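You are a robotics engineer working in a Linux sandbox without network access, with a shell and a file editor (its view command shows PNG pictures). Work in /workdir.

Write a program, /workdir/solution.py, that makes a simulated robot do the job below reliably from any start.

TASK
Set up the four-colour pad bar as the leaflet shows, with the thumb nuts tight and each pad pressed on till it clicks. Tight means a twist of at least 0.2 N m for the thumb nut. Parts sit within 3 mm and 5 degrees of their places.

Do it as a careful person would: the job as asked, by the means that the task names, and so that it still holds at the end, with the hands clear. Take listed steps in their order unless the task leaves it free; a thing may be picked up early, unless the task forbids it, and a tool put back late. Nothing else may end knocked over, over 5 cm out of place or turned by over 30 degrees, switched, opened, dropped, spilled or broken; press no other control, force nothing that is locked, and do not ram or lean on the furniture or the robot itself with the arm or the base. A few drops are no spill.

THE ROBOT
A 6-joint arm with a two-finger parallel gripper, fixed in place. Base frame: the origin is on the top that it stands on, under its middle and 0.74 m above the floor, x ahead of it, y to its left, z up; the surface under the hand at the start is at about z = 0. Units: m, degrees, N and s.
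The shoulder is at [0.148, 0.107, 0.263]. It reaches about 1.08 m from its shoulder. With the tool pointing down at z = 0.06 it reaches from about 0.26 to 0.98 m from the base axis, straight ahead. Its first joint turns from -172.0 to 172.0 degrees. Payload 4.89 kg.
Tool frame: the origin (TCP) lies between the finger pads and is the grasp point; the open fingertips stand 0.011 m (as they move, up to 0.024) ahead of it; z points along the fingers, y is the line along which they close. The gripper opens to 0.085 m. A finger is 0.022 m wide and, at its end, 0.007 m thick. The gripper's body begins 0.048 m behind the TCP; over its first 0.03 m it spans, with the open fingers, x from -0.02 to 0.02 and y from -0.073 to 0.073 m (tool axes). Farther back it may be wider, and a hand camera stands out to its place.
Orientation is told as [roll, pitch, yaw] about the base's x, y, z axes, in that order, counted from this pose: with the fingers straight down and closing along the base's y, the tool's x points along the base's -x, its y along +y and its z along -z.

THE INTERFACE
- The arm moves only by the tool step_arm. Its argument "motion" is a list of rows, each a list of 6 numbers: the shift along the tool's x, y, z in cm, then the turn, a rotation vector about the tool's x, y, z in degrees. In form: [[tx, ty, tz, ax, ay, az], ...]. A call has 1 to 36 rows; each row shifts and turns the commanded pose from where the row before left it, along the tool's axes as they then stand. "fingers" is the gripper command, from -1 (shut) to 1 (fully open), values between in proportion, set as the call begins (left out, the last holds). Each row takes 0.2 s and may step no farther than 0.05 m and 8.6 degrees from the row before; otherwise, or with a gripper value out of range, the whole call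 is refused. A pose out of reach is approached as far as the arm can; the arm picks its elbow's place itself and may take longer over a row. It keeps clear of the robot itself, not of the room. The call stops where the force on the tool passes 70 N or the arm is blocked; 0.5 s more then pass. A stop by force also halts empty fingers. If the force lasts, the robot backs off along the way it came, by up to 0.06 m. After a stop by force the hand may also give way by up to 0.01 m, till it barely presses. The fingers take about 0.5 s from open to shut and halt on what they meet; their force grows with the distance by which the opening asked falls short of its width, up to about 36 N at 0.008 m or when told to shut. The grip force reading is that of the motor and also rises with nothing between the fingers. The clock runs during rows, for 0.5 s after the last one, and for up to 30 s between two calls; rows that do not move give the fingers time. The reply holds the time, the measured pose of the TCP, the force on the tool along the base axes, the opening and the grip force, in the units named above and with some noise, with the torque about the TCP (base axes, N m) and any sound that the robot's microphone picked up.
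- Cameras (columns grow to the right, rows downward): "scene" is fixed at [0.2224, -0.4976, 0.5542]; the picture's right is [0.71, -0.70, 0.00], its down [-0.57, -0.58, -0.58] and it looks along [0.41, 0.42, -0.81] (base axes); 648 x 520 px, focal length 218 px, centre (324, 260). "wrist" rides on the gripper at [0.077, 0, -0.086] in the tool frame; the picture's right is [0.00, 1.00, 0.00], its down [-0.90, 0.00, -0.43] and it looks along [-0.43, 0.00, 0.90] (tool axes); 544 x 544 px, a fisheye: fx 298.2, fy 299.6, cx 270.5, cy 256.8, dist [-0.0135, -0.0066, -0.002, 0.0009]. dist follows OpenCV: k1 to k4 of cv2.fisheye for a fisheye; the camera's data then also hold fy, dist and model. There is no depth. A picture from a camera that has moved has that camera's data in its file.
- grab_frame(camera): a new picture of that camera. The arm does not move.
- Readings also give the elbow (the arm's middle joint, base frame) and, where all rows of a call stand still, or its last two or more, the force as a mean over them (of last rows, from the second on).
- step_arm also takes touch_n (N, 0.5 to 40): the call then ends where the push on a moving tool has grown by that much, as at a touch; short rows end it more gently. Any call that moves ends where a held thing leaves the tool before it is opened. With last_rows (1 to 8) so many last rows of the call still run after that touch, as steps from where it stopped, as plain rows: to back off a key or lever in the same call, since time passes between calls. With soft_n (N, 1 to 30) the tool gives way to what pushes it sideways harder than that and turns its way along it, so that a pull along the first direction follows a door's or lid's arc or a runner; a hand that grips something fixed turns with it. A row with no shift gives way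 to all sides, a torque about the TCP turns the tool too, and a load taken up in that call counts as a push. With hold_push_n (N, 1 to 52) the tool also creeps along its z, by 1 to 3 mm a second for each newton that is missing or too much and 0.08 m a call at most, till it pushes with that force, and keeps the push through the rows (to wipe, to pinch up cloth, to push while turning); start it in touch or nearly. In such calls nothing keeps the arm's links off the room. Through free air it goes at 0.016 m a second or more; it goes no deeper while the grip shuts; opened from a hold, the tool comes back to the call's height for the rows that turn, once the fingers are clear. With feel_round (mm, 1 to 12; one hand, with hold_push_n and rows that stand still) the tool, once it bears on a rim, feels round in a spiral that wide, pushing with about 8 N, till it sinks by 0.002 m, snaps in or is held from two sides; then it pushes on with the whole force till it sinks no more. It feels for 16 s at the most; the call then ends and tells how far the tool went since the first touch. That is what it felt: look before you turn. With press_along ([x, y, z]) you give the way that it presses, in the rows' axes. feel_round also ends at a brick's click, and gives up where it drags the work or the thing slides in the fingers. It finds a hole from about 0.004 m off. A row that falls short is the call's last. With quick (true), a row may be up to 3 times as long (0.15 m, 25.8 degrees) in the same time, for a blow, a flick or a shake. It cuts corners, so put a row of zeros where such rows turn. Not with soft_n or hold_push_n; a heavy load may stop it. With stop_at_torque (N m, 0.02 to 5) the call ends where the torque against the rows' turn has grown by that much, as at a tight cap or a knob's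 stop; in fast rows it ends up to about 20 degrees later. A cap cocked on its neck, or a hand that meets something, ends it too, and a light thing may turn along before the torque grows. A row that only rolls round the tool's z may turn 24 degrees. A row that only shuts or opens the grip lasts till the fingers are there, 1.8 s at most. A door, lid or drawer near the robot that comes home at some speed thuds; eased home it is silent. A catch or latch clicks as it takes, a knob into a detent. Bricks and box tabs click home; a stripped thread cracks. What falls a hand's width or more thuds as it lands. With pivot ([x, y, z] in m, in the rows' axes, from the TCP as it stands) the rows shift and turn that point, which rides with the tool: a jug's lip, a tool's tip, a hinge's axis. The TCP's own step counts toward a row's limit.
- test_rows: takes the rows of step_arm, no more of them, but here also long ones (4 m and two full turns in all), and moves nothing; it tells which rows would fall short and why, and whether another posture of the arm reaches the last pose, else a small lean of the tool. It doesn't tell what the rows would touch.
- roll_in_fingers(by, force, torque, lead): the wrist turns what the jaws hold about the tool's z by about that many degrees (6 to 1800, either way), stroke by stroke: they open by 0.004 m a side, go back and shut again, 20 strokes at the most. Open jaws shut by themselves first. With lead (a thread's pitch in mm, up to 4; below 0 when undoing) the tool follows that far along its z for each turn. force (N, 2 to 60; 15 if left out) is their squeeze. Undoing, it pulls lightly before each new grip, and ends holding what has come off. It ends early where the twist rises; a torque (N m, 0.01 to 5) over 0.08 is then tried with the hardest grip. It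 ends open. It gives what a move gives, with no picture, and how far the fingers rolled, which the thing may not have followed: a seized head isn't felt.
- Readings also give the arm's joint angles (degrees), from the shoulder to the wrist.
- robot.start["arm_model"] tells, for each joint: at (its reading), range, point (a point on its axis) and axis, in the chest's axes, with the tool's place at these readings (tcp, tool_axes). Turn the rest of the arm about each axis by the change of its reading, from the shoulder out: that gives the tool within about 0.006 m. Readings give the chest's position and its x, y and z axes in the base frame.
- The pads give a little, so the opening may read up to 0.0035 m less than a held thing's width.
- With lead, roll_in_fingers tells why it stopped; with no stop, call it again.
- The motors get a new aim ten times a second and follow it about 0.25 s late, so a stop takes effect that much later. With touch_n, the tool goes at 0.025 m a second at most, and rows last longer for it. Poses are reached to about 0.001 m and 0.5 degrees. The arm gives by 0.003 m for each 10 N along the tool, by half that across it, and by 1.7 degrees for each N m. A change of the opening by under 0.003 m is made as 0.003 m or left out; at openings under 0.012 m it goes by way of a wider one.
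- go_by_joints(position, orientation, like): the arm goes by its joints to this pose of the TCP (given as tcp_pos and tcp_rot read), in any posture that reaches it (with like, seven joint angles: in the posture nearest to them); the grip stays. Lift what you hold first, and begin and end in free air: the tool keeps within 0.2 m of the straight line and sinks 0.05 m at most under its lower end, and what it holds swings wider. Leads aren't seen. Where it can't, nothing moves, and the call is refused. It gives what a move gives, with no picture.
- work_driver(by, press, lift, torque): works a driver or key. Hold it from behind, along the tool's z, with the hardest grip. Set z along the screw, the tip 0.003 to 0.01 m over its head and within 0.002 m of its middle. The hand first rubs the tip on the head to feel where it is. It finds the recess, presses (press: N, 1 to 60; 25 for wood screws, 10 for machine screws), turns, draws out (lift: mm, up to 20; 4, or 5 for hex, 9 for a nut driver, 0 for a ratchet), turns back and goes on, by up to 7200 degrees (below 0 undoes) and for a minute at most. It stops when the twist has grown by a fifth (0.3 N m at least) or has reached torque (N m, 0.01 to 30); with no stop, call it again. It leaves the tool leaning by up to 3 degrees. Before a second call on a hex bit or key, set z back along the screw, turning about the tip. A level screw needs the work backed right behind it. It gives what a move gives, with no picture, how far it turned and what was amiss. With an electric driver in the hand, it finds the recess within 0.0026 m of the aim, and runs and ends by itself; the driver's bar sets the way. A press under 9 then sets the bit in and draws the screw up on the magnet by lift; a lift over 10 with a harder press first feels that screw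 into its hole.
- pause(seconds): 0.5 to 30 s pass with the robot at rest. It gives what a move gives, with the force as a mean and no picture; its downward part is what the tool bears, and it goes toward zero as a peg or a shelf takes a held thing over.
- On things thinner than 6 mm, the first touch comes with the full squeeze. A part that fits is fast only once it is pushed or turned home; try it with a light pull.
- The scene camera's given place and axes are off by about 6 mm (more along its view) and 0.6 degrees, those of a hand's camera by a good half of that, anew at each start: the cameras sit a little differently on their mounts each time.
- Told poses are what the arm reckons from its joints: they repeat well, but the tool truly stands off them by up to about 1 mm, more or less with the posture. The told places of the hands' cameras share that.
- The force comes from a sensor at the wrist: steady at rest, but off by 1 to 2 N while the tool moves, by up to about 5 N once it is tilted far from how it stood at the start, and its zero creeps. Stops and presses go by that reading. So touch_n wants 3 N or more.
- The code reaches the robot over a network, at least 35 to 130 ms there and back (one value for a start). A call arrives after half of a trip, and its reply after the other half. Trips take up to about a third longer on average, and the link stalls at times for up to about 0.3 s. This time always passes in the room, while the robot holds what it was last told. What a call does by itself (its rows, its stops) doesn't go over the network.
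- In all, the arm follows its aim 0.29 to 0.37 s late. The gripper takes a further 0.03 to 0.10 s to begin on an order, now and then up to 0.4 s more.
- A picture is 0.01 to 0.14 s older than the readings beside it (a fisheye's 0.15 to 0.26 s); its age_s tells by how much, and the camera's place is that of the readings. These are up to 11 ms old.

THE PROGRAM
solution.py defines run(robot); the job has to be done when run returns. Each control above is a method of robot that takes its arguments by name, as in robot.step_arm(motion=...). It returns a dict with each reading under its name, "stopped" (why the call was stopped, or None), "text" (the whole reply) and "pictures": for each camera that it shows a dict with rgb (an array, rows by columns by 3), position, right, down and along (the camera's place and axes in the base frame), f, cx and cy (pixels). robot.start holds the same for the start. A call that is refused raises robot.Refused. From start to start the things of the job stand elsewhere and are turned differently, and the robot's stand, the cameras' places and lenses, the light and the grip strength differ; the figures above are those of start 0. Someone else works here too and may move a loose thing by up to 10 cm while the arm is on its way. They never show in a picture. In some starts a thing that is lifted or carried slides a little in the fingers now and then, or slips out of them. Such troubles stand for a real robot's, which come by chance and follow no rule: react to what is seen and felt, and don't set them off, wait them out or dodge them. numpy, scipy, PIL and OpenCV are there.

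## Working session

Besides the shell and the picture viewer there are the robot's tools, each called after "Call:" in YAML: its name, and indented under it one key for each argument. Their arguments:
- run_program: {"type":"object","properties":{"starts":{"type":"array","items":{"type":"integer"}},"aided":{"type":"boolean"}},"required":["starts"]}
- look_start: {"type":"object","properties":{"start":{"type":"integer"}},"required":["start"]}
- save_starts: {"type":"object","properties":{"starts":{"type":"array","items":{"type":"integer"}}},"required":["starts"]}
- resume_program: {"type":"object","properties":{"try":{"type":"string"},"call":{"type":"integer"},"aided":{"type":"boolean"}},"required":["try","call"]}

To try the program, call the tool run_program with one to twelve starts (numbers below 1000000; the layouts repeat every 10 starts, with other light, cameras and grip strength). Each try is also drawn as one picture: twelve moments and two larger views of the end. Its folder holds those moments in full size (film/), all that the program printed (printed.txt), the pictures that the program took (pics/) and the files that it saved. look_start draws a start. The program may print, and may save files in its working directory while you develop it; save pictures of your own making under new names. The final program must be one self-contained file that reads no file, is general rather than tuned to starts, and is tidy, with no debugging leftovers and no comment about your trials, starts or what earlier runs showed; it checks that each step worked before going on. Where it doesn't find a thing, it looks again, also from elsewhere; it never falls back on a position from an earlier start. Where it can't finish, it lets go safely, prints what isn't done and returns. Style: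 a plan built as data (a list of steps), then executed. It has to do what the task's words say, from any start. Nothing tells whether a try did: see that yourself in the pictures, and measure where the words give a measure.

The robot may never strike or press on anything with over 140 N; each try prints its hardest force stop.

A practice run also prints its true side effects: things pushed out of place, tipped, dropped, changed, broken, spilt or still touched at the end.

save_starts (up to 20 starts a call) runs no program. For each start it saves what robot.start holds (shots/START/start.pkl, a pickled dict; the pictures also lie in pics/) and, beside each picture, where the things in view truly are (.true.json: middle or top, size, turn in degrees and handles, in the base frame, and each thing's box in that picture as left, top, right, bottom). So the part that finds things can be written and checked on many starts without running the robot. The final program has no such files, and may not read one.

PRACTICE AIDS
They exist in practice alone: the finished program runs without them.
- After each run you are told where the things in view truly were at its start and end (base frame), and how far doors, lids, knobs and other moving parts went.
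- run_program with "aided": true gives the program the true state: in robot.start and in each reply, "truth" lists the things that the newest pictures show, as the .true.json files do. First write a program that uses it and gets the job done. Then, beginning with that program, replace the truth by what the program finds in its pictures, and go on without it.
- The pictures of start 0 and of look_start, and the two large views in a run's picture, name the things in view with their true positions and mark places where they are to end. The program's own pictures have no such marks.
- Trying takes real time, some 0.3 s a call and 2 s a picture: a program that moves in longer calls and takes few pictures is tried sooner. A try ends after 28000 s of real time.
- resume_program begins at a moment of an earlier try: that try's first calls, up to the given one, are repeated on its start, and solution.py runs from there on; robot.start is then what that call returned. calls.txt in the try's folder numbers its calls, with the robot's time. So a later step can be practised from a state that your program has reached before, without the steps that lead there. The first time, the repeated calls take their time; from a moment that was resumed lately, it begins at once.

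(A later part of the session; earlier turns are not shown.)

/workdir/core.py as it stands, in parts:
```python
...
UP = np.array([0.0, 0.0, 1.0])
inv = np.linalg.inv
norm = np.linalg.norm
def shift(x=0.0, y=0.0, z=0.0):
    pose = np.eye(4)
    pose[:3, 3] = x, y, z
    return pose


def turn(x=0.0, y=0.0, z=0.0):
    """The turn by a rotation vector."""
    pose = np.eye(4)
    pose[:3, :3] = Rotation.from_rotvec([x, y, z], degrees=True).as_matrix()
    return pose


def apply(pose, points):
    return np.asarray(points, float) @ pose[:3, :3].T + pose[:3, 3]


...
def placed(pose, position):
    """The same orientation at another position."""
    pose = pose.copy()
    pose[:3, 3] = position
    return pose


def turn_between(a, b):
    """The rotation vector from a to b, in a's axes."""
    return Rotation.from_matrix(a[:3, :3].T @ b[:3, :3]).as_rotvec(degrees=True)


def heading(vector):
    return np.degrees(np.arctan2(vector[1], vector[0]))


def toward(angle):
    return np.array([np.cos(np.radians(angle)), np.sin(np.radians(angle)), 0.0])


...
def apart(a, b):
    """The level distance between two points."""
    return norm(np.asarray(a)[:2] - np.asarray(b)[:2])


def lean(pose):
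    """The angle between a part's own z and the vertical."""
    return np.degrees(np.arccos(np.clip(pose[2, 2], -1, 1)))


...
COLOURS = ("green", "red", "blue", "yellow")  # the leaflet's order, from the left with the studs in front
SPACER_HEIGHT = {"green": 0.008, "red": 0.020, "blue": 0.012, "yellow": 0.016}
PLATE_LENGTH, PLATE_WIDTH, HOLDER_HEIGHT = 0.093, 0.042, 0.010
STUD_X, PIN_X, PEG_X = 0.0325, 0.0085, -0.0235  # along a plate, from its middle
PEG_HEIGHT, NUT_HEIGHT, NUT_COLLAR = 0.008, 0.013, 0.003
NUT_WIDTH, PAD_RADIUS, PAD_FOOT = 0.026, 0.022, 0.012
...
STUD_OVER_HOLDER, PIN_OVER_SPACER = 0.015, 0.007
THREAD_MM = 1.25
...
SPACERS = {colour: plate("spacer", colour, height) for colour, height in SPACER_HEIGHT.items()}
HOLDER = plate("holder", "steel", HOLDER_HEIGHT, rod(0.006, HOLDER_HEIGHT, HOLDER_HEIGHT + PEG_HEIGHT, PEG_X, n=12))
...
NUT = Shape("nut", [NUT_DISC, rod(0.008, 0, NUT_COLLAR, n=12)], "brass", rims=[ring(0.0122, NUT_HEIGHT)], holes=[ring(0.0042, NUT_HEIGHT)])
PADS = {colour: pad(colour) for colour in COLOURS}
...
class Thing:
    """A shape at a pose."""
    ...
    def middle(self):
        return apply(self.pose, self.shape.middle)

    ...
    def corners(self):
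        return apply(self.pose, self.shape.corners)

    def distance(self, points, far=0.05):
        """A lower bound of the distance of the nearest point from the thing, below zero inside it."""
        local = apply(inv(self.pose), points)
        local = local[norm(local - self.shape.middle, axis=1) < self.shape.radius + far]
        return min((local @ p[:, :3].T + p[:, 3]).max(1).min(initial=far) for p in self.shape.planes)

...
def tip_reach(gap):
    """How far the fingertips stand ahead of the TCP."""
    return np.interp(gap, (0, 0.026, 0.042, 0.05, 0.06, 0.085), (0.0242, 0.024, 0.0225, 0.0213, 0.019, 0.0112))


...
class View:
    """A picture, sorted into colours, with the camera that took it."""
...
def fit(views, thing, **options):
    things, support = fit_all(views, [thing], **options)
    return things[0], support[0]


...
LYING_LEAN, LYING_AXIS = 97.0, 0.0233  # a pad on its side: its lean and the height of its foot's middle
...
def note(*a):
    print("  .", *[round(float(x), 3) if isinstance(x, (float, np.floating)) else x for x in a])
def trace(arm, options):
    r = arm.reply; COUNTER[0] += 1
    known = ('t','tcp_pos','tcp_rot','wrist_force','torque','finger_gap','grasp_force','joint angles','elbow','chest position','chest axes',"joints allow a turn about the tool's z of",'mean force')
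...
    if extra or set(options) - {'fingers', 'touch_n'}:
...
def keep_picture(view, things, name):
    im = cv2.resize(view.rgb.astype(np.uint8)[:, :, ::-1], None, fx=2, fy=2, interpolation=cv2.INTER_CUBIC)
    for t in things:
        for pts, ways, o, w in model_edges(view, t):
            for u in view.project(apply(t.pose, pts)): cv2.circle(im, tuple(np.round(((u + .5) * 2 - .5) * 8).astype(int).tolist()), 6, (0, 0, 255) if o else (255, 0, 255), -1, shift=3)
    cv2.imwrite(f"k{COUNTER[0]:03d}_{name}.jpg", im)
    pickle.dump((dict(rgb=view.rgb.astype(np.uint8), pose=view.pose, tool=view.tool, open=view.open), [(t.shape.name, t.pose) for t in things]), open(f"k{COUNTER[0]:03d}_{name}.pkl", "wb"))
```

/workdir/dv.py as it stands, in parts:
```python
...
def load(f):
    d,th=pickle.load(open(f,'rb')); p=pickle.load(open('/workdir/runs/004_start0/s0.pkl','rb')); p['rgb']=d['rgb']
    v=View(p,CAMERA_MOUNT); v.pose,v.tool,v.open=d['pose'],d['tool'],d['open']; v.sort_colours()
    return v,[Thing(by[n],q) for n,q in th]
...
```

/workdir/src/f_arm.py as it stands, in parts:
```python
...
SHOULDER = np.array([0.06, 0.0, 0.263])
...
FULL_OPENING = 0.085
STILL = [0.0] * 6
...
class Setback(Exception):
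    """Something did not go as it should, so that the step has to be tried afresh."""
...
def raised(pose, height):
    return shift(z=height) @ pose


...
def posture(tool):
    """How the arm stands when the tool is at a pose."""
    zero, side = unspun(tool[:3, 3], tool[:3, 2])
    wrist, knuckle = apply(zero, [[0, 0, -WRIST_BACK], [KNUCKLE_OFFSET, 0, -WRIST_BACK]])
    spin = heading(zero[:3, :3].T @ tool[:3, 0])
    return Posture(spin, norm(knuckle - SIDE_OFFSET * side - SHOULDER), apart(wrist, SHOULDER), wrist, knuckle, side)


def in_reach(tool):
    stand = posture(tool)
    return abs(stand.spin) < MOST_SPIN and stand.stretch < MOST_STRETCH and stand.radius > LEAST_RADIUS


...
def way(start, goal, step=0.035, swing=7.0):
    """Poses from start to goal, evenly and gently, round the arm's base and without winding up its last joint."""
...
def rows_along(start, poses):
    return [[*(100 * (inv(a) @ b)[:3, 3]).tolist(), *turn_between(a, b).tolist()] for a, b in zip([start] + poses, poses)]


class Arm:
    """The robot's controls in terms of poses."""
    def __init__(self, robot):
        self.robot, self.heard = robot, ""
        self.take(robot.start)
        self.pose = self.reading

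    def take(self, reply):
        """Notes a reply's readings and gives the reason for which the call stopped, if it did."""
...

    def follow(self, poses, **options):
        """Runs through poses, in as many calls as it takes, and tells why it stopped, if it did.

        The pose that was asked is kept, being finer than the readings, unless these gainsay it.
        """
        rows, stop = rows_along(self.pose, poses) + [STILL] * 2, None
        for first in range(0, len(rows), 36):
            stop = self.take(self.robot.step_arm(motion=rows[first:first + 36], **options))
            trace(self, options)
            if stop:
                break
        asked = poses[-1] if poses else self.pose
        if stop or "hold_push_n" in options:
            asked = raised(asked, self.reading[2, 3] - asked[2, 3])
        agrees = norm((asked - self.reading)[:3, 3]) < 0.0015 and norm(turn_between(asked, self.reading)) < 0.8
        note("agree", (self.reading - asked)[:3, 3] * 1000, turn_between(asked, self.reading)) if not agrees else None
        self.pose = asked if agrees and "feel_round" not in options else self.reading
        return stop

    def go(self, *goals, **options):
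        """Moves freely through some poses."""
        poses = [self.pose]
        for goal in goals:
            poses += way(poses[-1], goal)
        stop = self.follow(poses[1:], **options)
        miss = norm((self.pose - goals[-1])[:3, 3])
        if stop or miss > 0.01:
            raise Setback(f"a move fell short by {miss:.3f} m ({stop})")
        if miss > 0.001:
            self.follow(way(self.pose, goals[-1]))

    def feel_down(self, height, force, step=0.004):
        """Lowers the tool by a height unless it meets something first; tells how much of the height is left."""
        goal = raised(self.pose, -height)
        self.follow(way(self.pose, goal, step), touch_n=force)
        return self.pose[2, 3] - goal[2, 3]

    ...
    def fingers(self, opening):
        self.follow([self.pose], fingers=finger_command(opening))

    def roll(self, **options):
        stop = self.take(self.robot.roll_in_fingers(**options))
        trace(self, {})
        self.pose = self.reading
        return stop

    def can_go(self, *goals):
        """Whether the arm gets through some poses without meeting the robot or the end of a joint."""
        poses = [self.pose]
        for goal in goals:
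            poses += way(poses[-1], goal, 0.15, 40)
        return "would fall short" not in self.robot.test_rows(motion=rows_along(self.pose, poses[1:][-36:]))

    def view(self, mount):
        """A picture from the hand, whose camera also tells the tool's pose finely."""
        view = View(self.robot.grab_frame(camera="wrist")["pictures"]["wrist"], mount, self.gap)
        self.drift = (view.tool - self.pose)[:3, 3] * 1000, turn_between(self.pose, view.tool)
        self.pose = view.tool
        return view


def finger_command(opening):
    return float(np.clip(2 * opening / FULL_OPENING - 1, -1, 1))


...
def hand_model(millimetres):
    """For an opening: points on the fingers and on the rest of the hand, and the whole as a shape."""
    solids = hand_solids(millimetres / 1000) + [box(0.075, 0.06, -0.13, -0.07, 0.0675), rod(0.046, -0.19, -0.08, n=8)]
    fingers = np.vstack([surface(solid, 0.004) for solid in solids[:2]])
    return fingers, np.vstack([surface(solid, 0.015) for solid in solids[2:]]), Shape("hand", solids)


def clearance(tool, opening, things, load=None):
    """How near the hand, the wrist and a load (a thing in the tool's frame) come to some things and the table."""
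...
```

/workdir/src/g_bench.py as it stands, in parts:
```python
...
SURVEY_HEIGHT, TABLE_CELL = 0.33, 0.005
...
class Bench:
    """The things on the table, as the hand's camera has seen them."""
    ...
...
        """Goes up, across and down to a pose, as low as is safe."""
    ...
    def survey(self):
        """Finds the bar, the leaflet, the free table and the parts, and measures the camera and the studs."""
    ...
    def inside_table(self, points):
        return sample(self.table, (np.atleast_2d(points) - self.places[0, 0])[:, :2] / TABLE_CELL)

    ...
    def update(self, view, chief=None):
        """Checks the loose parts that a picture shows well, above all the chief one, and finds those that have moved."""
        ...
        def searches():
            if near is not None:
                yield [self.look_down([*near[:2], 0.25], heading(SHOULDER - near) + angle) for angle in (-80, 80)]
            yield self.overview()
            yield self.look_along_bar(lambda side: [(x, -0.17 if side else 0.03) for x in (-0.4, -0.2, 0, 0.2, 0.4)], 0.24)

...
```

```bash
cd /workdir && cat src/g_bench.py src/h_handle.py src/x_debug.py e1.py build.sh pr.sh dv.py
```

```text
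# ---------------------------------------------------------------- what is known of the table

SURVEY_HEIGHT, TABLE_CELL = 0.33, 0.005
MOUNT_FREEDOM = (0.004,) * 3 + (0.5,) * 3


class Bench:
    """The things on the table, as the hand's camera has seen them."""

    def __init__(self, arm):
        self.arm, self.mount = arm, CAMERA_MOUNT
        self.bar = self.table = None
        self.fixtures = [Thing(PEDESTAL, np.eye(4))]
        self.loose, self.fitted, self.stations = [], {}, {}

    def things(self, but=None):
        return [thing for thing in self.fixtures + self.loose + list(self.fitted.values()) if thing is not but]

    def known(self, but=None):
        """The things that may be masked in a picture."""
        return [thing for thing in self.things(but) if thing.shape is not PEDESTAL]

    def view(self):
        return self.arm.view(self.mount)

    def travel(self, goal, load=None, opening=None):
        """Goes up, across and down to a pose, as low as is safe."""
        start, gap, things = self.arm.pose, max(self.arm.gap, opening or 0), self.things()
        lowest = max(start[2, 3], goal[2, 3])
        for height in np.arange(lowest, max(lowest, SURVEY_HEIGHT) + 0.01, 0.02):
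            up, over = (within_reach(raised(pose, height - pose[2, 3])) if height > 0.2 else raised(pose, height - pose[2, 3])
                        for pose in (start, goal))
            margin = min(0.015, *(clearance(pose, gap, things, load) - 0.002 for pose in (start, goal)))
            if all(clearance(pose, gap, things, load) > margin for pose in way(up, over, 0.02, 10)):
                break
        stops = [pose for pose, end in ((up, start), (over, goal)) if norm(pose[:3, 3] - end[:3, 3]) > 0.003] + [goal]
        self.arm.go(*stops, **({} if opening is None else {"fingers": finger_command(opening)}))

    def look_down(self, position, facing):
        self.travel(within_reach(pointing_down(position, facing)), opening=FULL_OPENING)
        return self.view()

    def look_along_bar(self, places, height):
        """Pictures from places in the bar's frame, out with the camera toward its back and home with it toward its front."""
        back = heading(self.bar.pose[:, 1])
        return [self.look_down(apply(self.bar.pose, [x, y, height]), back + side)
                for side, order in ((0, 1), (180, -1)) for x, y in places(side)[::order]]

    def overview(self):
        return self.look_along_bar(lambda side: [(x, -0.06) for x in (-0.27, 0, 0.27)], SURVEY_HEIGHT)

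    def find_bar(self):
        """Finds the bar in the start's pictures or else from round about, and checks it from above."""
        def candidates():
            yield find_bar(View(self.arm.robot.start["pictures"]["scene"]))
            yield find_bar(self.look_down([*self.arm.pose[:2, 3], SURVEY_HEIGHT], heading(self.arm.pose[:, 0])))
            for bearing in (0, -50, -100, -150, 50, 100, 150):
                yield find_bar(self.look_down(SHOULDER * [1, 1, 0] + 0.55 * toward(bearing) + UP * SURVEY_HEIGHT, bearing + 180))

        for bar in filter(None, candidates()):
            if 0.25 < apart(bar.middle, SHOULDER) < 1.0:
                view = self.look_down([*bar.middle[:2], SURVEY_HEIGHT], heading(SHOULDER - bar.middle))
                bar = find_bar(view)
                bar, marks = facing_front([view], bar) if bar else (None, 0)
                note("bar marks", marks)
                if marks > 0.12:
                    return bar
        raise Setback("the bar was not found")

    def calibrate(self, views, things, reaches):
        """Finds how the camera truly sits on the hand."""
        things, support = fit_all(views, things, reaches=reaches, mount_freedom=MOUNT_FREEDOM)
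        self.mount = inv(views[0].tool) @ views[0].pose
        note("mount", (self.mount - CAMERA_MOUNT)[:3, 3] * 1000, turn_between(CAMERA_MOUNT, self.mount), np.array(support))
        return things

    def survey(self):
        """Finds the bar, the leaflet, the free table and the parts, and measures the camera and the studs."""
        self.bar = self.find_bar()
        views = self.overview()
        spacers = [next(chain(*(sightings(view, shape, [self.bar]) for view in views)), None) for shape in SPACERS.values()]
        self.calibrate(views, [*filter(None, spacers)], (10, 6, 3, 2))
        self.bar, _ = facing_front(views, fit(views, self.bar)[0])
        self.fixtures = [self.fixtures[0], self.bar, *filter(None, [find_leaflet(views, self.bar)])]
        self.loose = find_parts(views, KIT, self.known())
        self.map_table(views)

        stations = [station_frame(colour)[0, 3] for colour in COLOURS]
        close = self.look_along_bar(lambda side: [(x, 0.02 if side else -0.04) for x in stations], 0.13)
        plates = [part for part in self.loose if part.shape.is_plate]
        target = min(plates, key=lambda part: abs(apart(part.middle, SHOULDER) - 0.55) + (part.shape is HOLDER), default=self.bar)
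        near = [self.look_down(target.middle + UP * height, heading(SHOULDER - target.middle) + angle)
                for angle, height in ((-135, 0.12), (-45, 0.17), (45, 0.12), (135, 0.17))]
        studs, _ = fit(close, Thing(STUDS, self.bar.pose), reaches=(6, 4, 2))
        studs, *fits = self.calibrate(close + near + views, [studs] + plates, (4, 3, 2, 2))
        for part, better in zip([self.bar] + plates, [studs] + fits):
            part.pose = better.pose
        for k, colour in enumerate(COLOURS):
            local, support = fit([close[k], close[-1 - k]], studs, freedom=(0.001, 0.001, 0, 0, 0, 0), reaches=(2, 2))
            note(colour, "station", (inv(studs.pose) @ local.pose)[:2, 3] * 1000, support)
            self.stations[colour] = local.pose @ station_frame(colour)

    def map_table(self, views):
        """For each place, how far it lies inside the bare table, with the parts counted as table."""
        self.places = grid(self.bar.middle, 0.8, TABLE_CELL)
        votes = sum(sample(view.colours["table"] * view.open, view.project(self.places)) for view in views)
        bare = cv2.morphologyEx((votes > 0.9).astype(np.uint8), cv2.MORPH_OPEN, np.ones((3, 3)))
        bare = cv2.morphologyEx(bare, cv2.MORPH_CLOSE, cv2.getStructuringElement(cv2.MORPH_ELLIPSE, (15, 15)))
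        self.table = cv2.distanceTransform(bare, cv2.DIST_L2, 5) * TABLE_CELL

    def inside_table(self, points):
        return sample(self.table, (np.atleast_2d(points) - self.places[0, 0])[:, :2] / TABLE_CELL)

    def missing(self):
        """How many parts of each shape are not accounted for."""
        counts = {shape: count - sum(thing.shape is shape for thing in self.things()) for shape, count in KIT.items()}
        return {shape: count for shape, count in counts.items() if count > 0}

    def update(self, view, chief=None):
        """Checks the loose parts that a picture shows well, above all the chief one, and finds those that have moved."""
        for part in list(self.loose):
            free = view.without([thing for thing in self.known(part) if apart(thing.middle, part.middle) < 0.09])
            slant = apart(part.middle, view.eye) / view.eye[2]
            if part is chief or slant < 0.9 and in_sight(view, part, view.open) > 0.9 and in_sight(view, part, free) > 0.7:
                freedom = (0.01, 0.01, 0, 0, 0, 10)
                better, support = fit([view], part, freedom=freedom, reaches=(8, 4, 2, 2))
                alike = likeness(view, better, free)
                if part is chief:
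                    note("look", part.shape.name, (better.middle - part.middle) * 1000, support, alike)
                if alike > 0.75 and support > 0.4:
                    part.pose = better.pose
                elif part is chief or likeness(view, part, free) < 0.4:
                    note("gone", part.shape.name, part.middle, support, alike)
                    self.loose.remove(part)
        self.loose += find_parts([view], self.missing(), self.known())

    def parts(self, shape, near=None):
        """The loose parts of a shape; looks for them if none is known, first where one was last seen."""
        def searches():
            if near is not None:
                yield [self.look_down([*near[:2], 0.25], heading(SHOULDER - near) + angle) for angle in (-80, 80)]
            yield self.overview()
            yield self.look_along_bar(lambda side: [(x, -0.17 if side else 0.03) for x in (-0.4, -0.2, 0, 0.2, 0.4)], 0.24)

        looks = searches()
        while not any(part.shape is shape for part in self.loose):
            views = next(looks, None)
            if views is None:
                raise Setback(f"no {shape.name} was found")
            self.loose += find_parts(views, self.missing(), self.known())
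        return [part for part in self.loose if part.shape is shape]


# ---------------------------------------------------------------- taking and moving parts

Grip = namedtuple("Grip", "tool opening frame cost")
FINGER_HALF, LEAST_CLEARANCE = 0.011, 0.0015


def is_lying(part):
    return lean(part.pose) > 45


def finger_pose(frame, width, spot, floor, tilt):
    """The tool pose that pinches a spot at some height over a level frame, with the fingers just clear of a floor.

    The camera is toward the frame's x, and a tilt above zero raises it.
    """
    sine, cosine = abs(np.sin(np.radians(tilt))), np.cos(np.radians(tilt))
    inset = min((spot - floor) / (sine + cosine), FINGER_HALF)
    aside = (FINGER_HALF - inset) * min(abs(tilt) / 45, 1)
    depth = (spot - floor - (FINGER_HALF - aside) * sine) / cosine
    return frame @ shift(z=spot) @ turn(x=180) @ turn(y=tilt) @ shift(np.sign(tilt) * aside, 0, depth - tip_reach(width))


def grips(part, tilts, righting=False):
    """The ways to take a part, the best first. A grip's frame is the level one in which the part will be set down."""
    shape, frame = part.shape, part.pose
    facings, slides, floors, spot = range(0, 360, 15), (0,), (0.0015,), 0.007
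    if shape.is_plate:
        facings, slides = (0, 180), (0, -0.012, 0.012, -0.024, 0.024)
        floors = (0.0015, 0.0075) if shape.height > 0.01 else floors
    elif is_lying(part):
        facings = (0, 180)
        if not righting:
            foot = apply(part.pose, [0, 0, PAD_FOOT / 2])
            frame, floors, spot = shift(*foot[:2]) @ turn(z=heading(part.pose[:, 2])), (0.01,), foot[2]
    found = []
    for facing, slide, floor, tilt, spare in product(facings, slides, floors, tilts, (0.016, 0.007)):
        tool = finger_pose(frame @ shift(slide) @ turn(z=facing), shape.width, max(spot, floor + 0.004), floor, tilt)
        if tool[2, 2] < -0.3 and in_reach(tool):
            stand = posture(tool)
            cost = (abs(tilt) / 15 + 60 * abs(slide) + 200 * floor + (spare < 0.01) + 0.5 * (shape.is_plate and facing > 0)
                    + abs(stand.spin) / 400 + 30 * max(stand.stretch - 0.77, 0) + 20 * max(0.33 - stand.radius, 0))
            found.append(Grip(tool, shape.width + spare, frame, cost))
    return sorted(found, key=lambda grip: grip.cost)


def clear_grips(candidates, things):
    """Those grips that keep clear of other things, with the roomier ones moved forward."""
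    waiting = []
    for grip in candidates:
        while waiting and waiting[0].cost <= grip.cost:
            yield waiting.pop(0)
        room = clearance(grip.tool, grip.opening, things)
        if room > LEAST_CLEARANCE:
            waiting.append(grip._replace(cost=grip.cost + 300 * max(0.008 - room, 0)))
            waiting.sort(key=lambda other: other.cost)
    yield from waiting


def hover(grip, part):
    return raised(grip.tool, part.corners[:, 2].max() + 0.035)


class Handler:
    """Picks, carries and sets down loose parts."""

    def __init__(self, arm, bench):
        self.arm, self.bench = arm, bench
        self.load = None  # the held part, in the tool's frame

    def choose(self, part, candidates):
        """The best of some grips that is clear and that the arm can get to."""
        for grip in islice(clear_grips(candidates, self.bench.things(part)), 12):
            if posture(grip.tool).radius > 0.45 or self.arm.can_go(raised(grip.tool, 0.15), grip.tool):
                return grip
        return None

    def pick(self, part, grip):
        """Looks at a part from just above, takes it and lifts it a little."""
        arm, bench = self.arm, self.bench
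        held = inv(part.pose) @ grip.tool
        for _ in range(3):
            bench.travel(hover(grip, part), opening=grip.opening)
            bench.update(bench.view(), part)
            if part not in bench.loose:
                raise Setback(f"the {part.shape.name} is no longer where it was")
            tool = part.pose @ held
            settled = apart(tool[:3, 3], grip.tool[:3, 3]) < 0.008
            grip = grip._replace(tool=tool)
            if clearance(tool, grip.opening, bench.things(part)) < LEAST_CLEARANCE / 3 or not in_reach(tool):
                raise Setback(f"the grip on the {part.shape.name} is not clear")
            if settled:
                break
        height = part.corners[:, 2].max() + 0.008
        arm.go(raised(grip.tool, height))
        if arm.feel_down(arm.pose[2, 3] - grip.tool[2, 3], 5) > 0.002:
            arm.go(hover(grip, part))
            raise Setback(f"the fingers met something on the way to the {part.shape.name}")
        for last in (False, False, True):
            arm.fingers(0)
            if not self.holds(part.shape):
                arm.fingers(grip.opening)
                arm.go(hover(grip, part))
                raise Setback(f"the fingers did not shut on the {part.shape.name}")
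            view = bench.view()
            seen, support = fit([view], part, reaches=(8, 4, 2, 2))
            keep_picture(view, [seen], "grip")
            note("gripped", (inv(view.tool) @ seen.pose - inv(held))[:3, 3] * 1000, "moved", (seen.pose - part.pose)[:2, 3] * 1000, "drift", *arm.drift, support, arm.gap)
            off = (inv(view.tool) @ seen.pose - inv(held))[0, 3]
            part.pose = seen.pose
            if part.shape is not NUT or abs(off) < 0.0005 or last:
                break
            arm.fingers(part.shape.width + 0.006)
            arm.go(arm.pose @ shift(off))
        bench.loose.remove(part)
        self.load = Thing(part.shape, inv(view.tool) @ part.pose)
        self.sighted = self.sight(view, self.load.pose, (4, 2, 2))[0]
        arm.go(raised(arm.pose, 0.02))

    def holds(self, shape):
        return -0.0045 < self.arm.gap - shape.width < 0.002

    def sight(self, view, guess, reaches):
        """The pose in the tool's frame that fits a picture of the held part best."""
        shape = self.load.shape
        freedom = (0.005, 0.0003, 0.003, 0, 5, 0) if shape.is_plate else (0.002, 0.0003, 0.001, 0, 1, 0)
        seen, support = fit([view], Thing(shape, view.tool @ guess), freedom=freedom, reaches=reaches, axes=view.tool)
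        keep_picture(view, [seen], "hand")
        return inv(view.tool) @ seen.pose, support

    def check_load(self):
        """Measures how far the held part has slid in the fingers."""
        if not self.holds(self.load.shape):
            raise Setback(f"the {self.load.shape.name} has slipped out")
        pose, support = self.sight(self.bench.view(), self.sighted, (8, 4, 2, 2))
        note("in hand", (self.sighted - self.load.pose)[:3, 3] * 1000, turn_between(self.load.pose, self.sighted), (pose - self.sighted)[:3, 3] * 1000, turn_between(self.sighted, pose), support, self.arm.gap, "drift", *self.arm.drift)

    def release(self):
        """Opens the fingers a little and draws them up; gives the part as it was left."""
        part = Thing(self.load.shape, self.arm.pose @ self.load.pose)
        self.arm.fingers(part.shape.width + 0.012)
        self.load = None
        self.arm.go(raised(self.arm.pose, part.shape.height + 0.035))
        return part


import pickle
np.set_printoptions(precision=2, suppress=True, linewidth=200)
COUNTER = [0]
def note(*a):
    print("  .", *[round(float(x), 3) if isinstance(x, (float, np.floating)) else x for x in a])
def trace(arm, options):
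    r = arm.reply; COUNTER[0] += 1
    known = ('t','tcp_pos','tcp_rot','wrist_force','torque','finger_gap','grasp_force','joint angles','elbow','chest position','chest axes',"joints allow a turn about the tool's z of",'mean force')
    extra = [('TOUCH' if 'changed by as much' in x else x[:230]) for x in r['text'].split('\n') if x.split(':')[0] not in known and x.strip()]
    if extra or set(options) - {'fingers', 'touch_n'}:
        print(f"    t{r['t']:.0f}", r['tcp_pos'], 'F', arm.force, 'T', r['torque'], 'gap', r['finger_gap'], r['grasp_force'], {k: v for k, v in options.items() if k != 'press_along'}, *extra)
def keep_picture(view, things, name):
    im = cv2.resize(view.rgb.astype(np.uint8)[:, :, ::-1], None, fx=2, fy=2, interpolation=cv2.INTER_CUBIC)
    for t in things:
        for pts, ways, o, w in model_edges(view, t):
            for u in view.project(apply(t.pose, pts)): cv2.circle(im, tuple(np.round(((u + .5) * 2 - .5) * 8).astype(int).tolist()), 6, (0, 0, 255) if o else (255, 0, 255), -1, shift=3)
    cv2.imwrite(f"k{COUNTER[0]:03d}_{name}.jpg", im)
    pickle.dump((dict(rgb=view.rgb.astype(np.uint8), pose=view.pose, tool=view.tool, open=view.open), [(t.shape.name, t.pose) for t in things]), open(f"k{COUNTER[0]:03d}_{name}.pkl", "wb"))


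def run(robot):
    arm = Arm(robot); bench = Bench(arm); h = Handler(arm, bench)
    bench.survey()
    note([p.shape.name for p in bench.loose], bench.bar.pose[:2, 3] * 1000)
    for colour, shape, up, dx in (("red", SPACERS["red"], 0, 0), ("red", HOLDER, .02, 0), ("red", NUT, .030, STUD_X), ("red", PADS["red"], .030, PEG_X)):
        print("==", shape.name)
        g, part = min([(g, p) for p in bench.parts(shape) for g in [h.choose(p, grips(p, (0,)))] if g], key=lambda x: x[0].cost)
        h.pick(part, g)
        target = bench.stations[colour] @ shift(dx, 0, up)
        tool = target @ inv(h.load.pose)
        if not shape.is_plate:
            target = target @ turn(z=-wrap(heading(tool[:, 0]) - heading(bench.stations[colour][:, 0])))
        bench.travel(raised(target @ inv(h.load.pose), 0.058 - up), h.load)
        h.check_load()
        arm.go(raised(target @ inv(h.load.pose), 0.054 - up))
        left = arm.feel_down(0.058 - up, 4) - 0.004
        note("left", left * 1000)
        if shape is NUT:
            for k in range(4):
                if arm.roll(by=1800, lead=1.25, torque=0.3): break
            print(arm.reply['text'][-300:])
        if shape.kind == "pad":
            for f in (6, 9, 12, 15, 18, 21):
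                arm.feel_down(.012, f, .001); note(f, "left", (arm.pose @ h.load.pose - target)[2, 3] * 1000, arm.heard)
                if arm.heard: break
        p = h.release()
        bench.fitted[len(bench.fitted)] = p
        v = bench.view(); keep_picture(v, [Thing(shape, target)], "set")
#!/bin/sh
cd /workdir; cat src/[a-y]_*.py > core.py; cat core.py ${1:-src/z_run.py} > solution.py
#!/bin/sh
sed 's/stopped in row \([0-9]*\): the force on the tool changed.*/TOUCH/' /workdir/runs/$1/printed.txt | grep -v "^    t.*'touch_n': 5}$" | cut -c1-${2:-230}
from core import *
from montage import mont
import glob
by={s.name:s for s in [*KIT,BAR,STUDS]}
def load(f):
    d,th=pickle.load(open(f,'rb')); p=pickle.load(open('/workdir/runs/004_start0/s0.pkl','rb')); p['rgb']=d['rgb']
    v=View(p,CAMERA_MOUNT); v.pose,v.tool,v.open=d['pose'],d['tool'],d['open']; v.sort_colours()
    return v,[Thing(by[n],q) for n,q in th]
def crop(v,things,u,half=60,k=4):
    im=cv2.resize(np.clip(v.rgb*1.2,0,255).astype(np.uint8)[:,:,::-1],None,fx=k,fy=k,interpolation=cv2.INTER_CUBIC)
    for t in things:
        for pts,ways,o,w in model_edges(v,t):
            for q in v.project(apply(t.pose,pts)): cv2.circle(im,tuple(np.round(((q+.5)*k-.5)*8).astype(int).tolist()),8,(255,255,0) if o else (255,0,255),-1,shift=3)
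    h=half*k; u=(np.array(u)*k).astype(int); return cv2.copyMakeBorder(im,h,h,h,h,0)[u[1]:u[1]+2*h,u[0]:u[0]+2*h].copy()
```

View /workdir/start0/pics/000_scene.png

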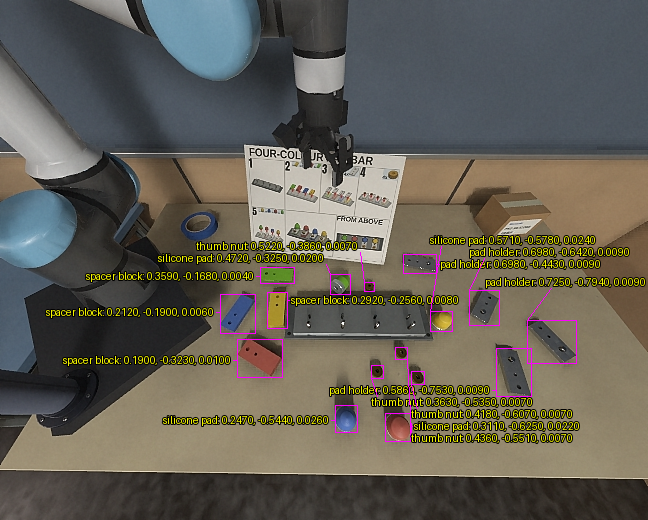

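```bash
cd /workdir && ls runs v | head -80; ./pr.sh 009_start2 260 | tail -60; python - <<'E'
import pickle,numpy as np
np.set_printoptions(precision=3,suppress=True)
d=pickle.load(open('v/lay0.pkl','rb'));print(type(d),len(d)); print([n for n,p in d[2]])
E
```

```text
runs:
002_start5
003_start5
004_start0
004_start1
004_start15
004_start2
004_start3
004_start4
004_start6
004_start7
004_start8
004_start9
005_start0
006_start2
007_start2
008_start2
009_start12
010_start12

v:
a.png
b.png
c.png
lay0.pkl
lay1.pkl
lay15.pkl
lay2.pkl
lay3.pkl
lay4.pkl
lay6.pkl
lay7.pkl
lay8.pkl
lay9.pkl
<class 'tuple'> 3
['red spacer', 'holder', 'green spacer', 'holder', 'holder', 'yellow spacer', 'holder', 'blue spacer', 'yellow pad', 'red pad', 'blue pad', 'green pad', 'nut', 'nut', 'nut']sed: can't read /workdir/runs/009_start2/printed.txt: No such file or directory
```

```bash
cd /workdir && python - <<'E'
import re
p='src/f_arm.py'; s=open(p).read()
old=s[s.index("    def follow(self, poses"):s.index("    def go(self, *goals")]
new='''    def follow(self, poses, **options):
        """Runs through poses, in as many calls as it takes, and tells why it stopped, if it did.

        The arm lands a little beside its aim each time, so the aim is reckoned from the readings of several moves.
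        """
        rows, stop = rows_along(self.pose, poses) + [STILL] * 2, None
        for first in range(0, len(rows), 36):
            stop = self.take(self.robot.step_arm(motion=rows[first:first + 36], **options))
            trace(self, options)
            if stop:
                break
        aim = poses[-1]
        if stop or "hold_push_n" in options:
            aim, self.landings = raised(aim, self.reading[2, 3] - aim[2, 3]), 0
        off, swing = (inv(aim) @ self.reading)[:3, 3], turn_between(aim, self.reading)
        note("agree", off * 1000, swing) if norm(off) > 0.0015 or norm(swing) > 0.8 else None
        self.landings = 0 if norm(off) > 0.0015 or norm(swing) > 0.8 else min(self.landings + 1, 4)
        self.pose = aim @ shift(*off / (self.landings + 1)) @ turn(*swing / (self.landings + 1))
        return stop

'''
s=s.replace(old,new)
s=s.replace('''        self.pose = self.reading

    def take''','''        self.pose, self.landings = self.reading, 0

    def take''')
s=s.replace('''        trace(self, {})
        self.pose = self.reading
''','''        trace(self, {})
        self.pose, self.landings = self.reading, 0
''')
old=s[s.index("    def view(self, mount)"):s.index("def finger_command")]
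new='''    def view(self, mount):
        return View(self.robot.grab_frame(camera="wrist")["pictures"]["wrist"], mount, self.gap)


'''
s=s.replace(old,new)
open(p,'w').write(s)

p='src/g_bench.py'; s=open(p).read()
s=s.replace('''        lowest = max(start[2, 3], goal[2, 3])
''','''        lowest = max(start[2, 3], goal[2, 3], TRAVEL_HEIGHT if apart(start[:3, 3], goal[:3, 3]) > 0.03 else 0)
''')
s=s.replace("SURVEY_HEIGHT, TABLE_CELL = 0.33, 0.005","SURVEY_HEIGHT, TRAVEL_HEIGHT, TABLE_CELL = 0.33, 0.09, 0.005")
open(p,'w').write(s)
E
cat > src/h_handle.py <<'E'


# ---------------------------------------------------------------- ways to take a part

Grip = namedtuple("Grip", "tool opening frame cost")  # frame: level under the part when that is set down
FINGER_HALF, LEAST_CLEARANCE = 0.011, 0.0015
SLANTS = (0, 10, -10, 20, -20, 30, -28, 40, 50)
RIGHTING_SLANTS, RIGHTING_LEAN = (75, 70, 80), 14


def is_lying(part):
    return lean(part.pose) > 45


def finger_pose(frame, width, spot, floor, tilt):
    """The tool pose that pinches a spot at some height over a level frame, with the fingers just clear of a floor.

    The camera is toward the frame's x, and a tilt above zero raises it.
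    """
    sine, cosine = abs(np.sin(np.radians(tilt))), np.cos(np.radians(tilt))
    inset = min((spot - floor) / (sine + cosine), FINGER_HALF)
    aside = (FINGER_HALF - inset) * min(abs(tilt) / 45, 1)
    depth = (spot - floor - (FINGER_HALF - aside) * sine) / cosine
    return frame @ shift(z=spot) @ turn(x=180) @ turn(y=tilt) @ shift(np.sign(tilt) * aside, 0, depth - tip_reach(width))


def strain(tool):
    """How much a pose is to be avoided for being near the end of the arm's range."""
    stand = posture(tool)
    return abs(stand.spin) / 400 + 30 * max(stand.stretch - 0.77, 0) + 20 * max(0.33 - stand.radius, 0)


def grips(part, tilts=(0,), slides=(0, 0.012, -0.012), righting=False):
    """The ways to take a part, the best first: with the tool tilted and, on a plate, slid from its middle."""
    shape, frame = part.shape, part.pose
    facings, floors, spot = (0, 180), (0.0015,), 0.007
    if shape.is_plate:
        floors = (0.0015, 0.0075) if shape.height > 0.01 else floors
    elif not is_lying(part):
        facings = range(0, 360, 15)
    elif not righting:
        foot = apply(part.pose, [0, 0, PAD_FOOT / 2])
        frame, floors, spot = shift(*foot[:2]) @ turn(z=heading(part.pose[:, 2])), (0.01,), foot[2]
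    found = []
    for facing, slide, floor, tilt in product(facings, slides if shape.is_plate else (0,), floors, tilts):
        tool = finger_pose(frame @ shift(slide) @ turn(z=facing), shape.width, max(spot, floor + 0.004), floor, tilt)
        if tool[2, 2] < -0.3 and in_reach(tool):
            level = frame @ turn(z=facing) @ shift(PAD_RADIUS) @ turn(y=-RIGHTING_LEAN) @ shift(-PAD_RADIUS) if righting else frame
            cost = abs(tilt - tilts[0]) / 15 + 60 * abs(slide) + 200 * floor + 0.5 * (shape.is_plate and facing > 0) + strain(tool)
            found += [Grip(tool, shape.width + 0.016, level, cost), Grip(tool, shape.width + 0.007, level, cost + 1)]
    return sorted(found, key=lambda grip: grip.cost)


def presses(plate_part):
    """The ways to set the shut fingertips on the middle of a plate, the best first."""
    top = apply(plate_part.pose, [0, 0, plate_part.shape.height])
    found = []
    for bearing, tilt, spin in product(range(0, 360, 30), (0, 15, 25, 35, 45), (90, -90)):
        tool = turn(z=heading(top - SHOULDER) + bearing) @ turn(y=-tilt) @ turn(z=spin) @ turn(x=180)
        tips = apply(tool, hand_model(0)[0])
        tool = placed(tool, top - tips[tips[:, 2] < tips[:, 2].min() + 1e-4].mean(0))
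        if in_reach(tool):
            found.append(Grip(tool, 0.0, plate_part.pose, tilt / 15 + strain(tool)))
    return sorted(found, key=lambda grip: grip.cost)


def clear_grips(candidates, things):
    """Those grips that keep clear of other things, with the roomier ones moved forward."""
    waiting = []
    for grip in candidates:
        while waiting and waiting[0].cost <= grip.cost:
            yield waiting.pop(0)
        room = clearance(grip.tool, grip.opening, things)
        if room > LEAST_CLEARANCE:
            waiting.append(grip._replace(cost=grip.cost + 300 * max(0.008 - room, 0)))
            waiting.sort(key=lambda other: other.cost)
    yield from waiting


def room_around(part, things):
    """How near a part comes to other things."""
    skin = apply(part.pose, part.shape.skin)
    return min([0.05] + [thing.distance(skin) for thing in things
                         if apart(thing.middle, part.middle) < thing.shape.radius + part.shape.radius + 0.05])


def awkwardness(part):
    return abs(apart(part.middle, SHOULDER) - 0.58)


# ---------------------------------------------------------------- taking and moving parts

class Handler:
    """Picks, carries and sets down loose parts."""

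    def __init__(self, arm, bench):
        self.arm, self.bench = arm, bench
        self.load = None  # the held part, in the tool's frame
        self.sighted = None  # where the picture taken at the grip put it

    def gets_to(self, *tools):
        """Whether the arm can come down to a pose and go on through others without meeting the robot."""
        return min(posture(tool).radius for tool in tools) > 0.45 or self.arm.can_go(raised(tools[0], 0.15), *tools)

    def choose(self, part, candidates):
        """The best of some grips that is clear and that the arm can get to, or None."""
        clear = islice(clear_grips(candidates, self.bench.things(part)), 12)
        return next((grip for grip in clear if self.gets_to(grip.tool)), None)

    def approach(self, part, grip):
        """Looks at a part from just above and gives the tool's pose for the grip, as the part now lies."""
        bench, on_part, tool = self.bench, inv(part.pose) @ grip.tool, grip.tool
        for _ in range(3):
            hover = raised(tool, part.corners[:, 2].max() + 0.035)
            bench.travel(hover, opening=grip.opening)
            view = bench.view()
            bench.update(view, part)
            keep_picture(view, [part], "look") if part not in bench.loose else None
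            if part not in bench.loose:
                raise Setback(f"the {part.shape.name} is no longer where it was")
            tool = part.pose @ on_part
            if clearance(tool, grip.opening, bench.things(part)) < LEAST_CLEARANCE / 3 or not in_reach(tool):
                raise Setback(f"the way to the {part.shape.name} is not clear")
            if apart(tool[:3, 3], hover[:3, 3]) < 0.008:
                break
        return tool

    def pick(self, part, grip):
        """Takes a part, measures how it sits in the fingers and lifts it a little."""
        arm, bench = self.arm, self.bench
        tool = self.approach(part, grip)
        height = part.corners[:, 2].max() + 0.008
        arm.go(raised(tool, height))
        if arm.feel_down(height, 5) > 0.002:
            raise Setback(f"the fingers met something on the way to the {part.shape.name}")
        arm.fingers(0)
        if not self.holds(part.shape):
            raise Setback(f"the fingers did not shut on the {part.shape.name}")
        view = bench.view()
        seen, support = fit([view], part, reaches=(8, 4, 2, 2))
        keep_picture(view, [seen], "grip")
        note("gripped", (inv(view.tool) @ seen.pose - inv(tool) @ part.pose)[:3, 3] * 1000, "moved", (seen.pose - part.pose)[:2, 3] * 1000, support, arm.gap)
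        bench.loose.remove(part)
        self.load = Thing(part.shape, inv(view.tool) @ seen.pose)
        self.sighted = self.sight(view, self.load.pose, (4, 2, 2))[0]
        arm.go(raised(arm.pose, 0.02))

    def holds(self, shape):
        return -0.0045 < self.arm.gap - shape.width < 0.002

    def sight(self, view, guess, reaches):
        """The pose in the tool's frame that fits a picture of the held part best."""
        shape = self.load.shape
        freedom = (0.005, 0.0003, 0.003, 0, 5, 0) if shape.is_plate else (0.002, 0.0003, 0.001, 0, 1, 0)
        seen, support = fit([view], Thing(shape, view.tool @ guess), freedom=freedom, reaches=reaches, axes=view.tool)
        return inv(view.tool) @ seen.pose, support

    def check_load(self):
        """Measures how far the held part has slid in the fingers and takes that into account."""
        load = self.load
        if not self.holds(load.shape):
            raise Setback(f"the {load.shape.name} has slipped out")
        view = self.bench.view()
        pose, support = self.sight(view, self.sighted, (12, 6, 3, 2, 2))
        slide, swing = norm((pose - self.sighted)[:3, 3]), norm(turn_between(self.sighted, pose))
        keep_picture(view, [Thing(load.shape, view.tool @ pose)], "hand")
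        note("in hand", (pose - self.sighted)[:3, 3] * 1000, turn_between(self.sighted, pose), support, self.arm.gap)
        if slide > 0.0006 or swing > 0.8:
            note("SLID")
            load.pose, self.sighted = pose @ inv(self.sighted) @ load.pose, pose

    def release(self):
        """Opens the fingers a little and draws them up; gives the part as it was left."""
        part = Thing(self.load.shape, self.arm.pose @ self.load.pose)
        self.load = None
        self.arm.fingers(part.shape.width + 0.012)
        self.arm.go(raised(self.arm.pose, part.corners[:, 2].max() - part.corners[:, 2].min() + 0.035))
        return part

    def free_spots(self, near, but=None):
        """Roomy places on the table that the arm reaches with ease, the nearest first."""
        bench = self.bench
        spots = bench.places[::4, ::4].reshape(-1, 3)
        spots = spots[(abs(norm((spots - SHOULDER)[:, :2], axis=1) - 0.59) < 0.19) & (bench.inside_table(spots)[:, 0] > 0.07)]
        for spot in sorted(spots, key=lambda spot: apart(spot, near)):
            if min(thing.distance([spot + 0.003 * UP], 0.1) for thing in bench.things(but)) > 0.065:
                yield spot

    def restings(self, load, level, near, but=None):
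        """Tool poses that set a load down on a free spot; level is the frame that is to lie on the table."""
        things = self.bench.things(but)
        for spot in islice(self.free_spots(near, but), 0, 120, 4):
            tools = [shift(*spot) @ turn(z=angle) @ inv(level) for angle in range(0, 360, 20)]
            for tool in sorted(filter(in_reach, tools), key=strain):
                if clearance(tool, load.shape.width + 0.012, things, load) > 0.01 and self.gets_to(tool):
                    yield tool
                    break

    def set_down(self, level):
        """Puts the load on a free spot of the table."""
        arm, bench = self.arm, self.bench
        for tool in islice(self.restings(self.load, level, arm.pose[:3, 3]), 3):
            bench.travel(raised(tool, 0.065), self.load)
            if arm.feel_down(0.07, 4) < 0.015:
                part = self.release()
                part.pose = lying_or_standing(part)
                bench.loose.append(part)
                return
            arm.go(raised(tool, 0.065))
        raise Setback(f"there is no room to put the {self.load.shape.name} down")

    def relocate(self, part, righting=False):
        """Carries a part to a free spot, standing it up on the way if asked; tells whether there was a way."""
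        slides = (0, 0.012, -0.012, 0.024, -0.024)
        grip = self.choose(part, grips(part, RIGHTING_SLANTS if righting else SLANTS, slides, righting))
        if not grip:
            return False
        note("RELOCATE", part.shape.name, part.middle, righting, "tilt", lean(grip.tool), grip.cost)
        level = inv(part.pose) @ grip.frame
        self.pick(part, grip)
        self.set_down(self.load.pose @ level)
        return True

    def drag_ways(self, part):
        """Straight ways over the table on which a plate gets to where it is easy to grip, the shortest first."""
        things = self.bench.things(part)
        room, ways = room_around(part, things), []
        for angle in range(0, 360, 15):
            for length in np.arange(0.01, 0.32, 0.01):
                moved = Thing(part.shape, shift(*toward(angle) * length) @ part.pose)
                if room_around(moved, things) < min(room - 0.0003, 0.008) or self.bench.inside_table(moved.middle) < 0.03:
                    break
                if awkwardness(moved) < 0.27 and any(clearance(grip.tool, grip.opening, things) > 0.008 for grip in grips(moved, slides=(0,))):
                    ways.append(toward(angle) * length)
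                    break
        return sorted(ways, key=norm)

    def drag(self, part):
        """Draws a plate over the table under the fingertips; tells whether there was a way."""
        arm, things, candidates = self.arm, self.bench.things(part), presses(part)
        for move, press in product(self.drag_ways(part)[:6], candidates):
            tools = [shift(*move * share) @ press.tool for share in np.linspace(0, 1, 8)]
            if all(in_reach(tool) and clearance(tool, 0, things) > 0.005 for tool in tools) and self.gets_to(tools[0], tools[-1]):
                break
        else:
            return False
        note("DRAG", part.shape.name, part.middle, move, "tilt", lean(press.tool))
        arm.go(raised(self.approach(part, press), 0.015))
        if abs(arm.feel_down(0.025, 4) - 0.01) > 0.005:
            raise Setback(f"the fingertips did not come to rest on the {part.shape.name}")
        start = arm.pose
        arm.press(8, [start] * 3 + way(start, shift(*move) @ start, 0.012))
        part.pose = shift(*(arm.pose - start)[:2, 3]) @ part.pose
        arm.go(raised(arm.pose, 0.05))
        return True

    def bring_in(self, part):
        """Gets a part a step nearer to where it can be gripped from straight above; tells whether there was a way."""
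        if is_lying(part):
            return self.relocate(part, righting=True) or self.relocate(part)
        return part.shape.is_plate and self.drag(part) or self.relocate(part)

    def obtain(self, shape, suits):
        """Takes a part of some shape from straight above, in a grip that suits."""
        bench = self.bench
        for _ in range(6):
            parts = sorted(bench.parts(shape), key=awkwardness)
            choices = [(self.choose(part, [grip for grip in grips(part) if suits(part, grip)]), part) for part in parts if not is_lying(part)]
            choices = [choice for choice in choices if choice[0]]
            if choices:
                grip, part = min(choices, key=lambda choice: choice[0].cost + apart(choice[1].middle, bench.bar.middle))
                return self.pick(part, grip)
            neighbours = sorted((other for other in bench.loose if other not in parts), key=lambda other: apart(other.middle, parts[0].middle))
            if not any(map(self.bring_in, parts)) and not any(map(self.relocate, neighbours[:3])):
                break
        raise Setback(f"there is no way to grip the {shape.name}")


def lying_or_standing(part):
    """The pose into which a part settles on the table."""
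    if part.shape.kind == "pad" and is_lying(part):
        return placed(turn(z=heading(part.pose[:, 2])) @ turn(y=LYING_LEAN), [*part.pose[:2, 3], LYING_AXIS])
    return shift(*part.pose[:2, 3]) @ turn(z=heading(part.pose[:, 0]))
E
cat > src/i_mount.py <<'E'


# ---------------------------------------------------------------- putting parts on the bar

Step = namedtuple("Step", "shape colour seat entry finish")  # entry: the height over its seat at which the part meets stud or peg
NUT_TORQUE, THREAD_START = 0.3, 0.0073
SEARCH = [np.zeros(3)] * 2 + [radius * toward(angle) for radius in (0.0009, 0.0018) for angle in (0, 180, 60, 240, 120, 300)]


class Fitter:
    """Carries out the steps of the plan."""

    def __init__(self, arm, bench):
        self.arm, self.bench, self.handler = arm, bench, Handler(arm, bench)

    def mount(self, step):
        """Takes a step's part, carries it over its place and makes it fast there."""
        bench, handler = self.bench, self.handler
        seat = bench.stations[step.colour] @ step.seat
        handler.obtain(step.shape, lambda part, grip: not step.shape.is_plate or in_reach(seat @ inv(part.pose) @ grip.tool))
        load = handler.load
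        if not step.shape.is_plate:
            seat = self.best_facing(seat)
        bench.travel(raised(seat @ inv(load.pose), step.entry + 0.012), load)
        handler.check_load()
        step.finish(self, step, seat)
        bench.fitted[step.shape, step.colour] = Thing(step.shape, seat)
        view = bench.view()
        keep_picture(view, [Thing(step.shape, seat)], "set")

    def best_facing(self, seat):
        """A round part's seat, turned so that the fingers close across the holder and the wrist is at ease."""
        held = inv(self.handler.load.pose)
        seats = [seat @ turn(z=heading(seat[:, 0]) - heading((seat @ held)[:, 0]) + angle) for angle in (0, 180)]
        return min(seats, key=lambda turned: abs(posture(turned @ held).spin))

    def lower(self, step, seat, rest):
        """Lowers the load over its stud or peg, feeling for the hole, until it is within a height of its seat."""
        arm, handler = self.arm, self.handler
        left = step.entry + 0.008
        for offset in SEARCH:
            tool = shift(*offset) @ seat @ inv(handler.load.pose)
            arm.go(raised(tool, left + 0.004))
            left = arm.feel_down(left + 0.007, 4 if left > step.entry - 0.002 else 8) - 0.003
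            note("left", left * 1000, "of", step.entry * 1000, "off", (arm.reading - tool)[:2, 3] * 1000, turn_between(tool, arm.reading), arm.force)
            if not handler.holds(step.shape):
                raise Setback(f"the {step.shape.name} has slipped out")
            if left < rest:
                return left
        raise Setback(f"the {step.shape.name} does not go on")

    def lay_plate(self, step, seat):
        self.lower(step, seat, 0.0015)
        self.handler.release()

    def screw_nut(self, step, seat):
        arm, handler = self.arm, self.handler
        self.lower(step, seat, THREAD_START + 0.0015)
        handler.load, start = None, arm.pose[2, 3]
        for _ in range(6):
            stop = arm.roll(by=1800, lead=THREAD_MM, torque=NUT_TORQUE)
            if stop:
                break
        note("sank", (start - arm.pose[2, 3]) * 1000, stop)
        arm.go(raised(arm.pose, 0.05))

    def press_pad(self, step, seat):
        arm, handler = self.arm, self.handler
        arm.heard = ""
        self.lower(step, seat, 0.003)
        for force in (18, 22):
            if "snap" not in arm.heard:
                arm.feel_down(0.012, force, 0.001)
                note("pushed", force, (arm.pose @ handler.load.pose - seat)[2, 3] * 1000, arm.heard)
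        handler.release()

    def recover(self):
        """Frees the hand after a setback."""
        arm, bench, handler = self.arm, self.bench, self.handler
        load = handler.load
        if load and handler.holds(load.shape):
            arm.go(raised(arm.pose, 0.05))
            handler.set_down(load.pose)
            return
        handler.load = None
        if load:
            bench.last_seen = arm.pose[:3, 3]
        arm.fingers(min(arm.gap + 0.012, FULL_OPENING))
        arm.go(raised(arm.pose, max(0.12 - arm.pose[2, 3], 0.01)))
E
cat > src/z_run.py <<'E'


# ---------------------------------------------------------------- the plan

def holder_top(colour):
    return SPACER_HEIGHT[colour] + HOLDER_HEIGHT


PLAN = [
    *(Step(SPACERS[c], c, shift(), holder_top(c) + STUD_OVER_HOLDER, Fitter.lay_plate) for c in COLOURS),
    *(Step(HOLDER, c, shift(z=SPACER_HEIGHT[c]), HOLDER_HEIGHT + STUD_OVER_HOLDER, Fitter.lay_plate) for c in COLOURS),
    *(Step(NUT, c, shift(STUD_X, 0, holder_top(c)), STUD_OVER_HOLDER, Fitter.screw_nut) for c in COLOURS),
    *(Step(PADS[c], c, shift(PEG_X, 0, holder_top(c)), PEG_HEIGHT, Fitter.press_pad) for c in COLOURS),
]
ATTEMPTS = 5


def run(robot):
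    arm = Arm(robot)
    bench = Bench(arm)
    fitter = Fitter(arm, bench)
    bench.survey()
    note([p.shape.name for p in bench.loose])
    for step in PLAN:
        for _ in range(ATTEMPTS):
            note("==", step.shape.name, step.colour, arm.reply["t"])
            try:
                fitter.mount(step)
                break
            except Setback as setback:
                print("SETBACK", setback)
                fitter.recover()
        else:
            print("NOT DONE")
            break
    arm.go(raised(arm.pose, 0.1), fingers=1.0)
E
python - <<'E'
p='/workdir/src/g_bench.py'; s=open(p).read()
s=s.replace("    def parts(self, shape, near=None):","    def parts(self, shape):")
s=s.replace('''        def searches():
            if near is not None:''','''        def searches():
            near, self.last_seen = self.last_seen, None
            if near is not None:''')
s=s.replace("self.bar = self.table = None","self.bar = self.places = self.table = self.last_seen = None")
s=s.replace('''                    self.loose.remove(part)
        self.loose +=''','''                    self.loose.remove(part)
                    self.last_seen = part.middle
        self.loose +=''')
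open(p,'w').write(s)
E
./build.sh && python -c "import solution" && cat t9.py | head -50
```

```text
from t3 import *
from scipy.optimize import least_squares
cal=pickle.load(open('cal.pkl','rb')); B=pickle.load(open('bars2.pkl','rb'))
obs={c:[] for c in COLOURS}; ims=[]
for s in STARTS:

    VV=[View(L(s,f'h{i}'),cal[s][0]) for i in range(16)]
    for t in truth(s):
        if t['kind']!='pad': continue
        col=t['colour']
        V=[v for v in VV if sample(v.open,v.project(t['p']+ring(.04,0))).min()>0 and apart(v.eye,t['p'])<.22]
        if len(V)<2: continue
        p=settle(min(V,key=lambda v:apart(v.eye,t['p'])),PADS[col],shift(*t['p'][:2]),V[0].open)
        p,sup=fit(V,p,freedom=(.01,.01,.002,0,0,10) if col=='green' else ON_TABLE)
        print(col[0],round(sup,2),round(p.middle[2]*1000,1),end="; ")
        if sup<.6: continue
        sil=Thing(Shape("pad",PADS[col].solids,col),p.pose)
        for v in V:
            e=match_edges(v,sil,4,v.open); k=(e.weights>.6)&(e.points[:,2]>.0125)
            if k.sum()>20: obs[col].append((v,p.pose,e.pixels[k]))
for c in COLOURS:
    P=np.array(PAD_PROFILE[c]); x0=P.ravel()*1000
    def res(x):
        sol=lathe(x.reshape(-1,2)/1000,n=24); r=[(x-x0)*np.array([.3,30]+[.3]*(len(x)-3)+[3])]
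        for v,pose,px in obs[c][::2]:
            o=v.project(along_loop(v.silhouette(apply(pose,sol)),.001)[0]).astype(np.float32)
            r.append([cv2.pointPolygonTest(o,tuple(map(float,q)),True) for q in px[::2]])
        return np.concatenate(r)
    f=least_squares(res,x0,loss='soft_l1',f_scale=.5,diff_step=.01,max_nfev=15)
    print(c,len(obs[c]),f.x.round(1),np.std(res(x0)).round(2),np.std(f.fun).round(2))
```

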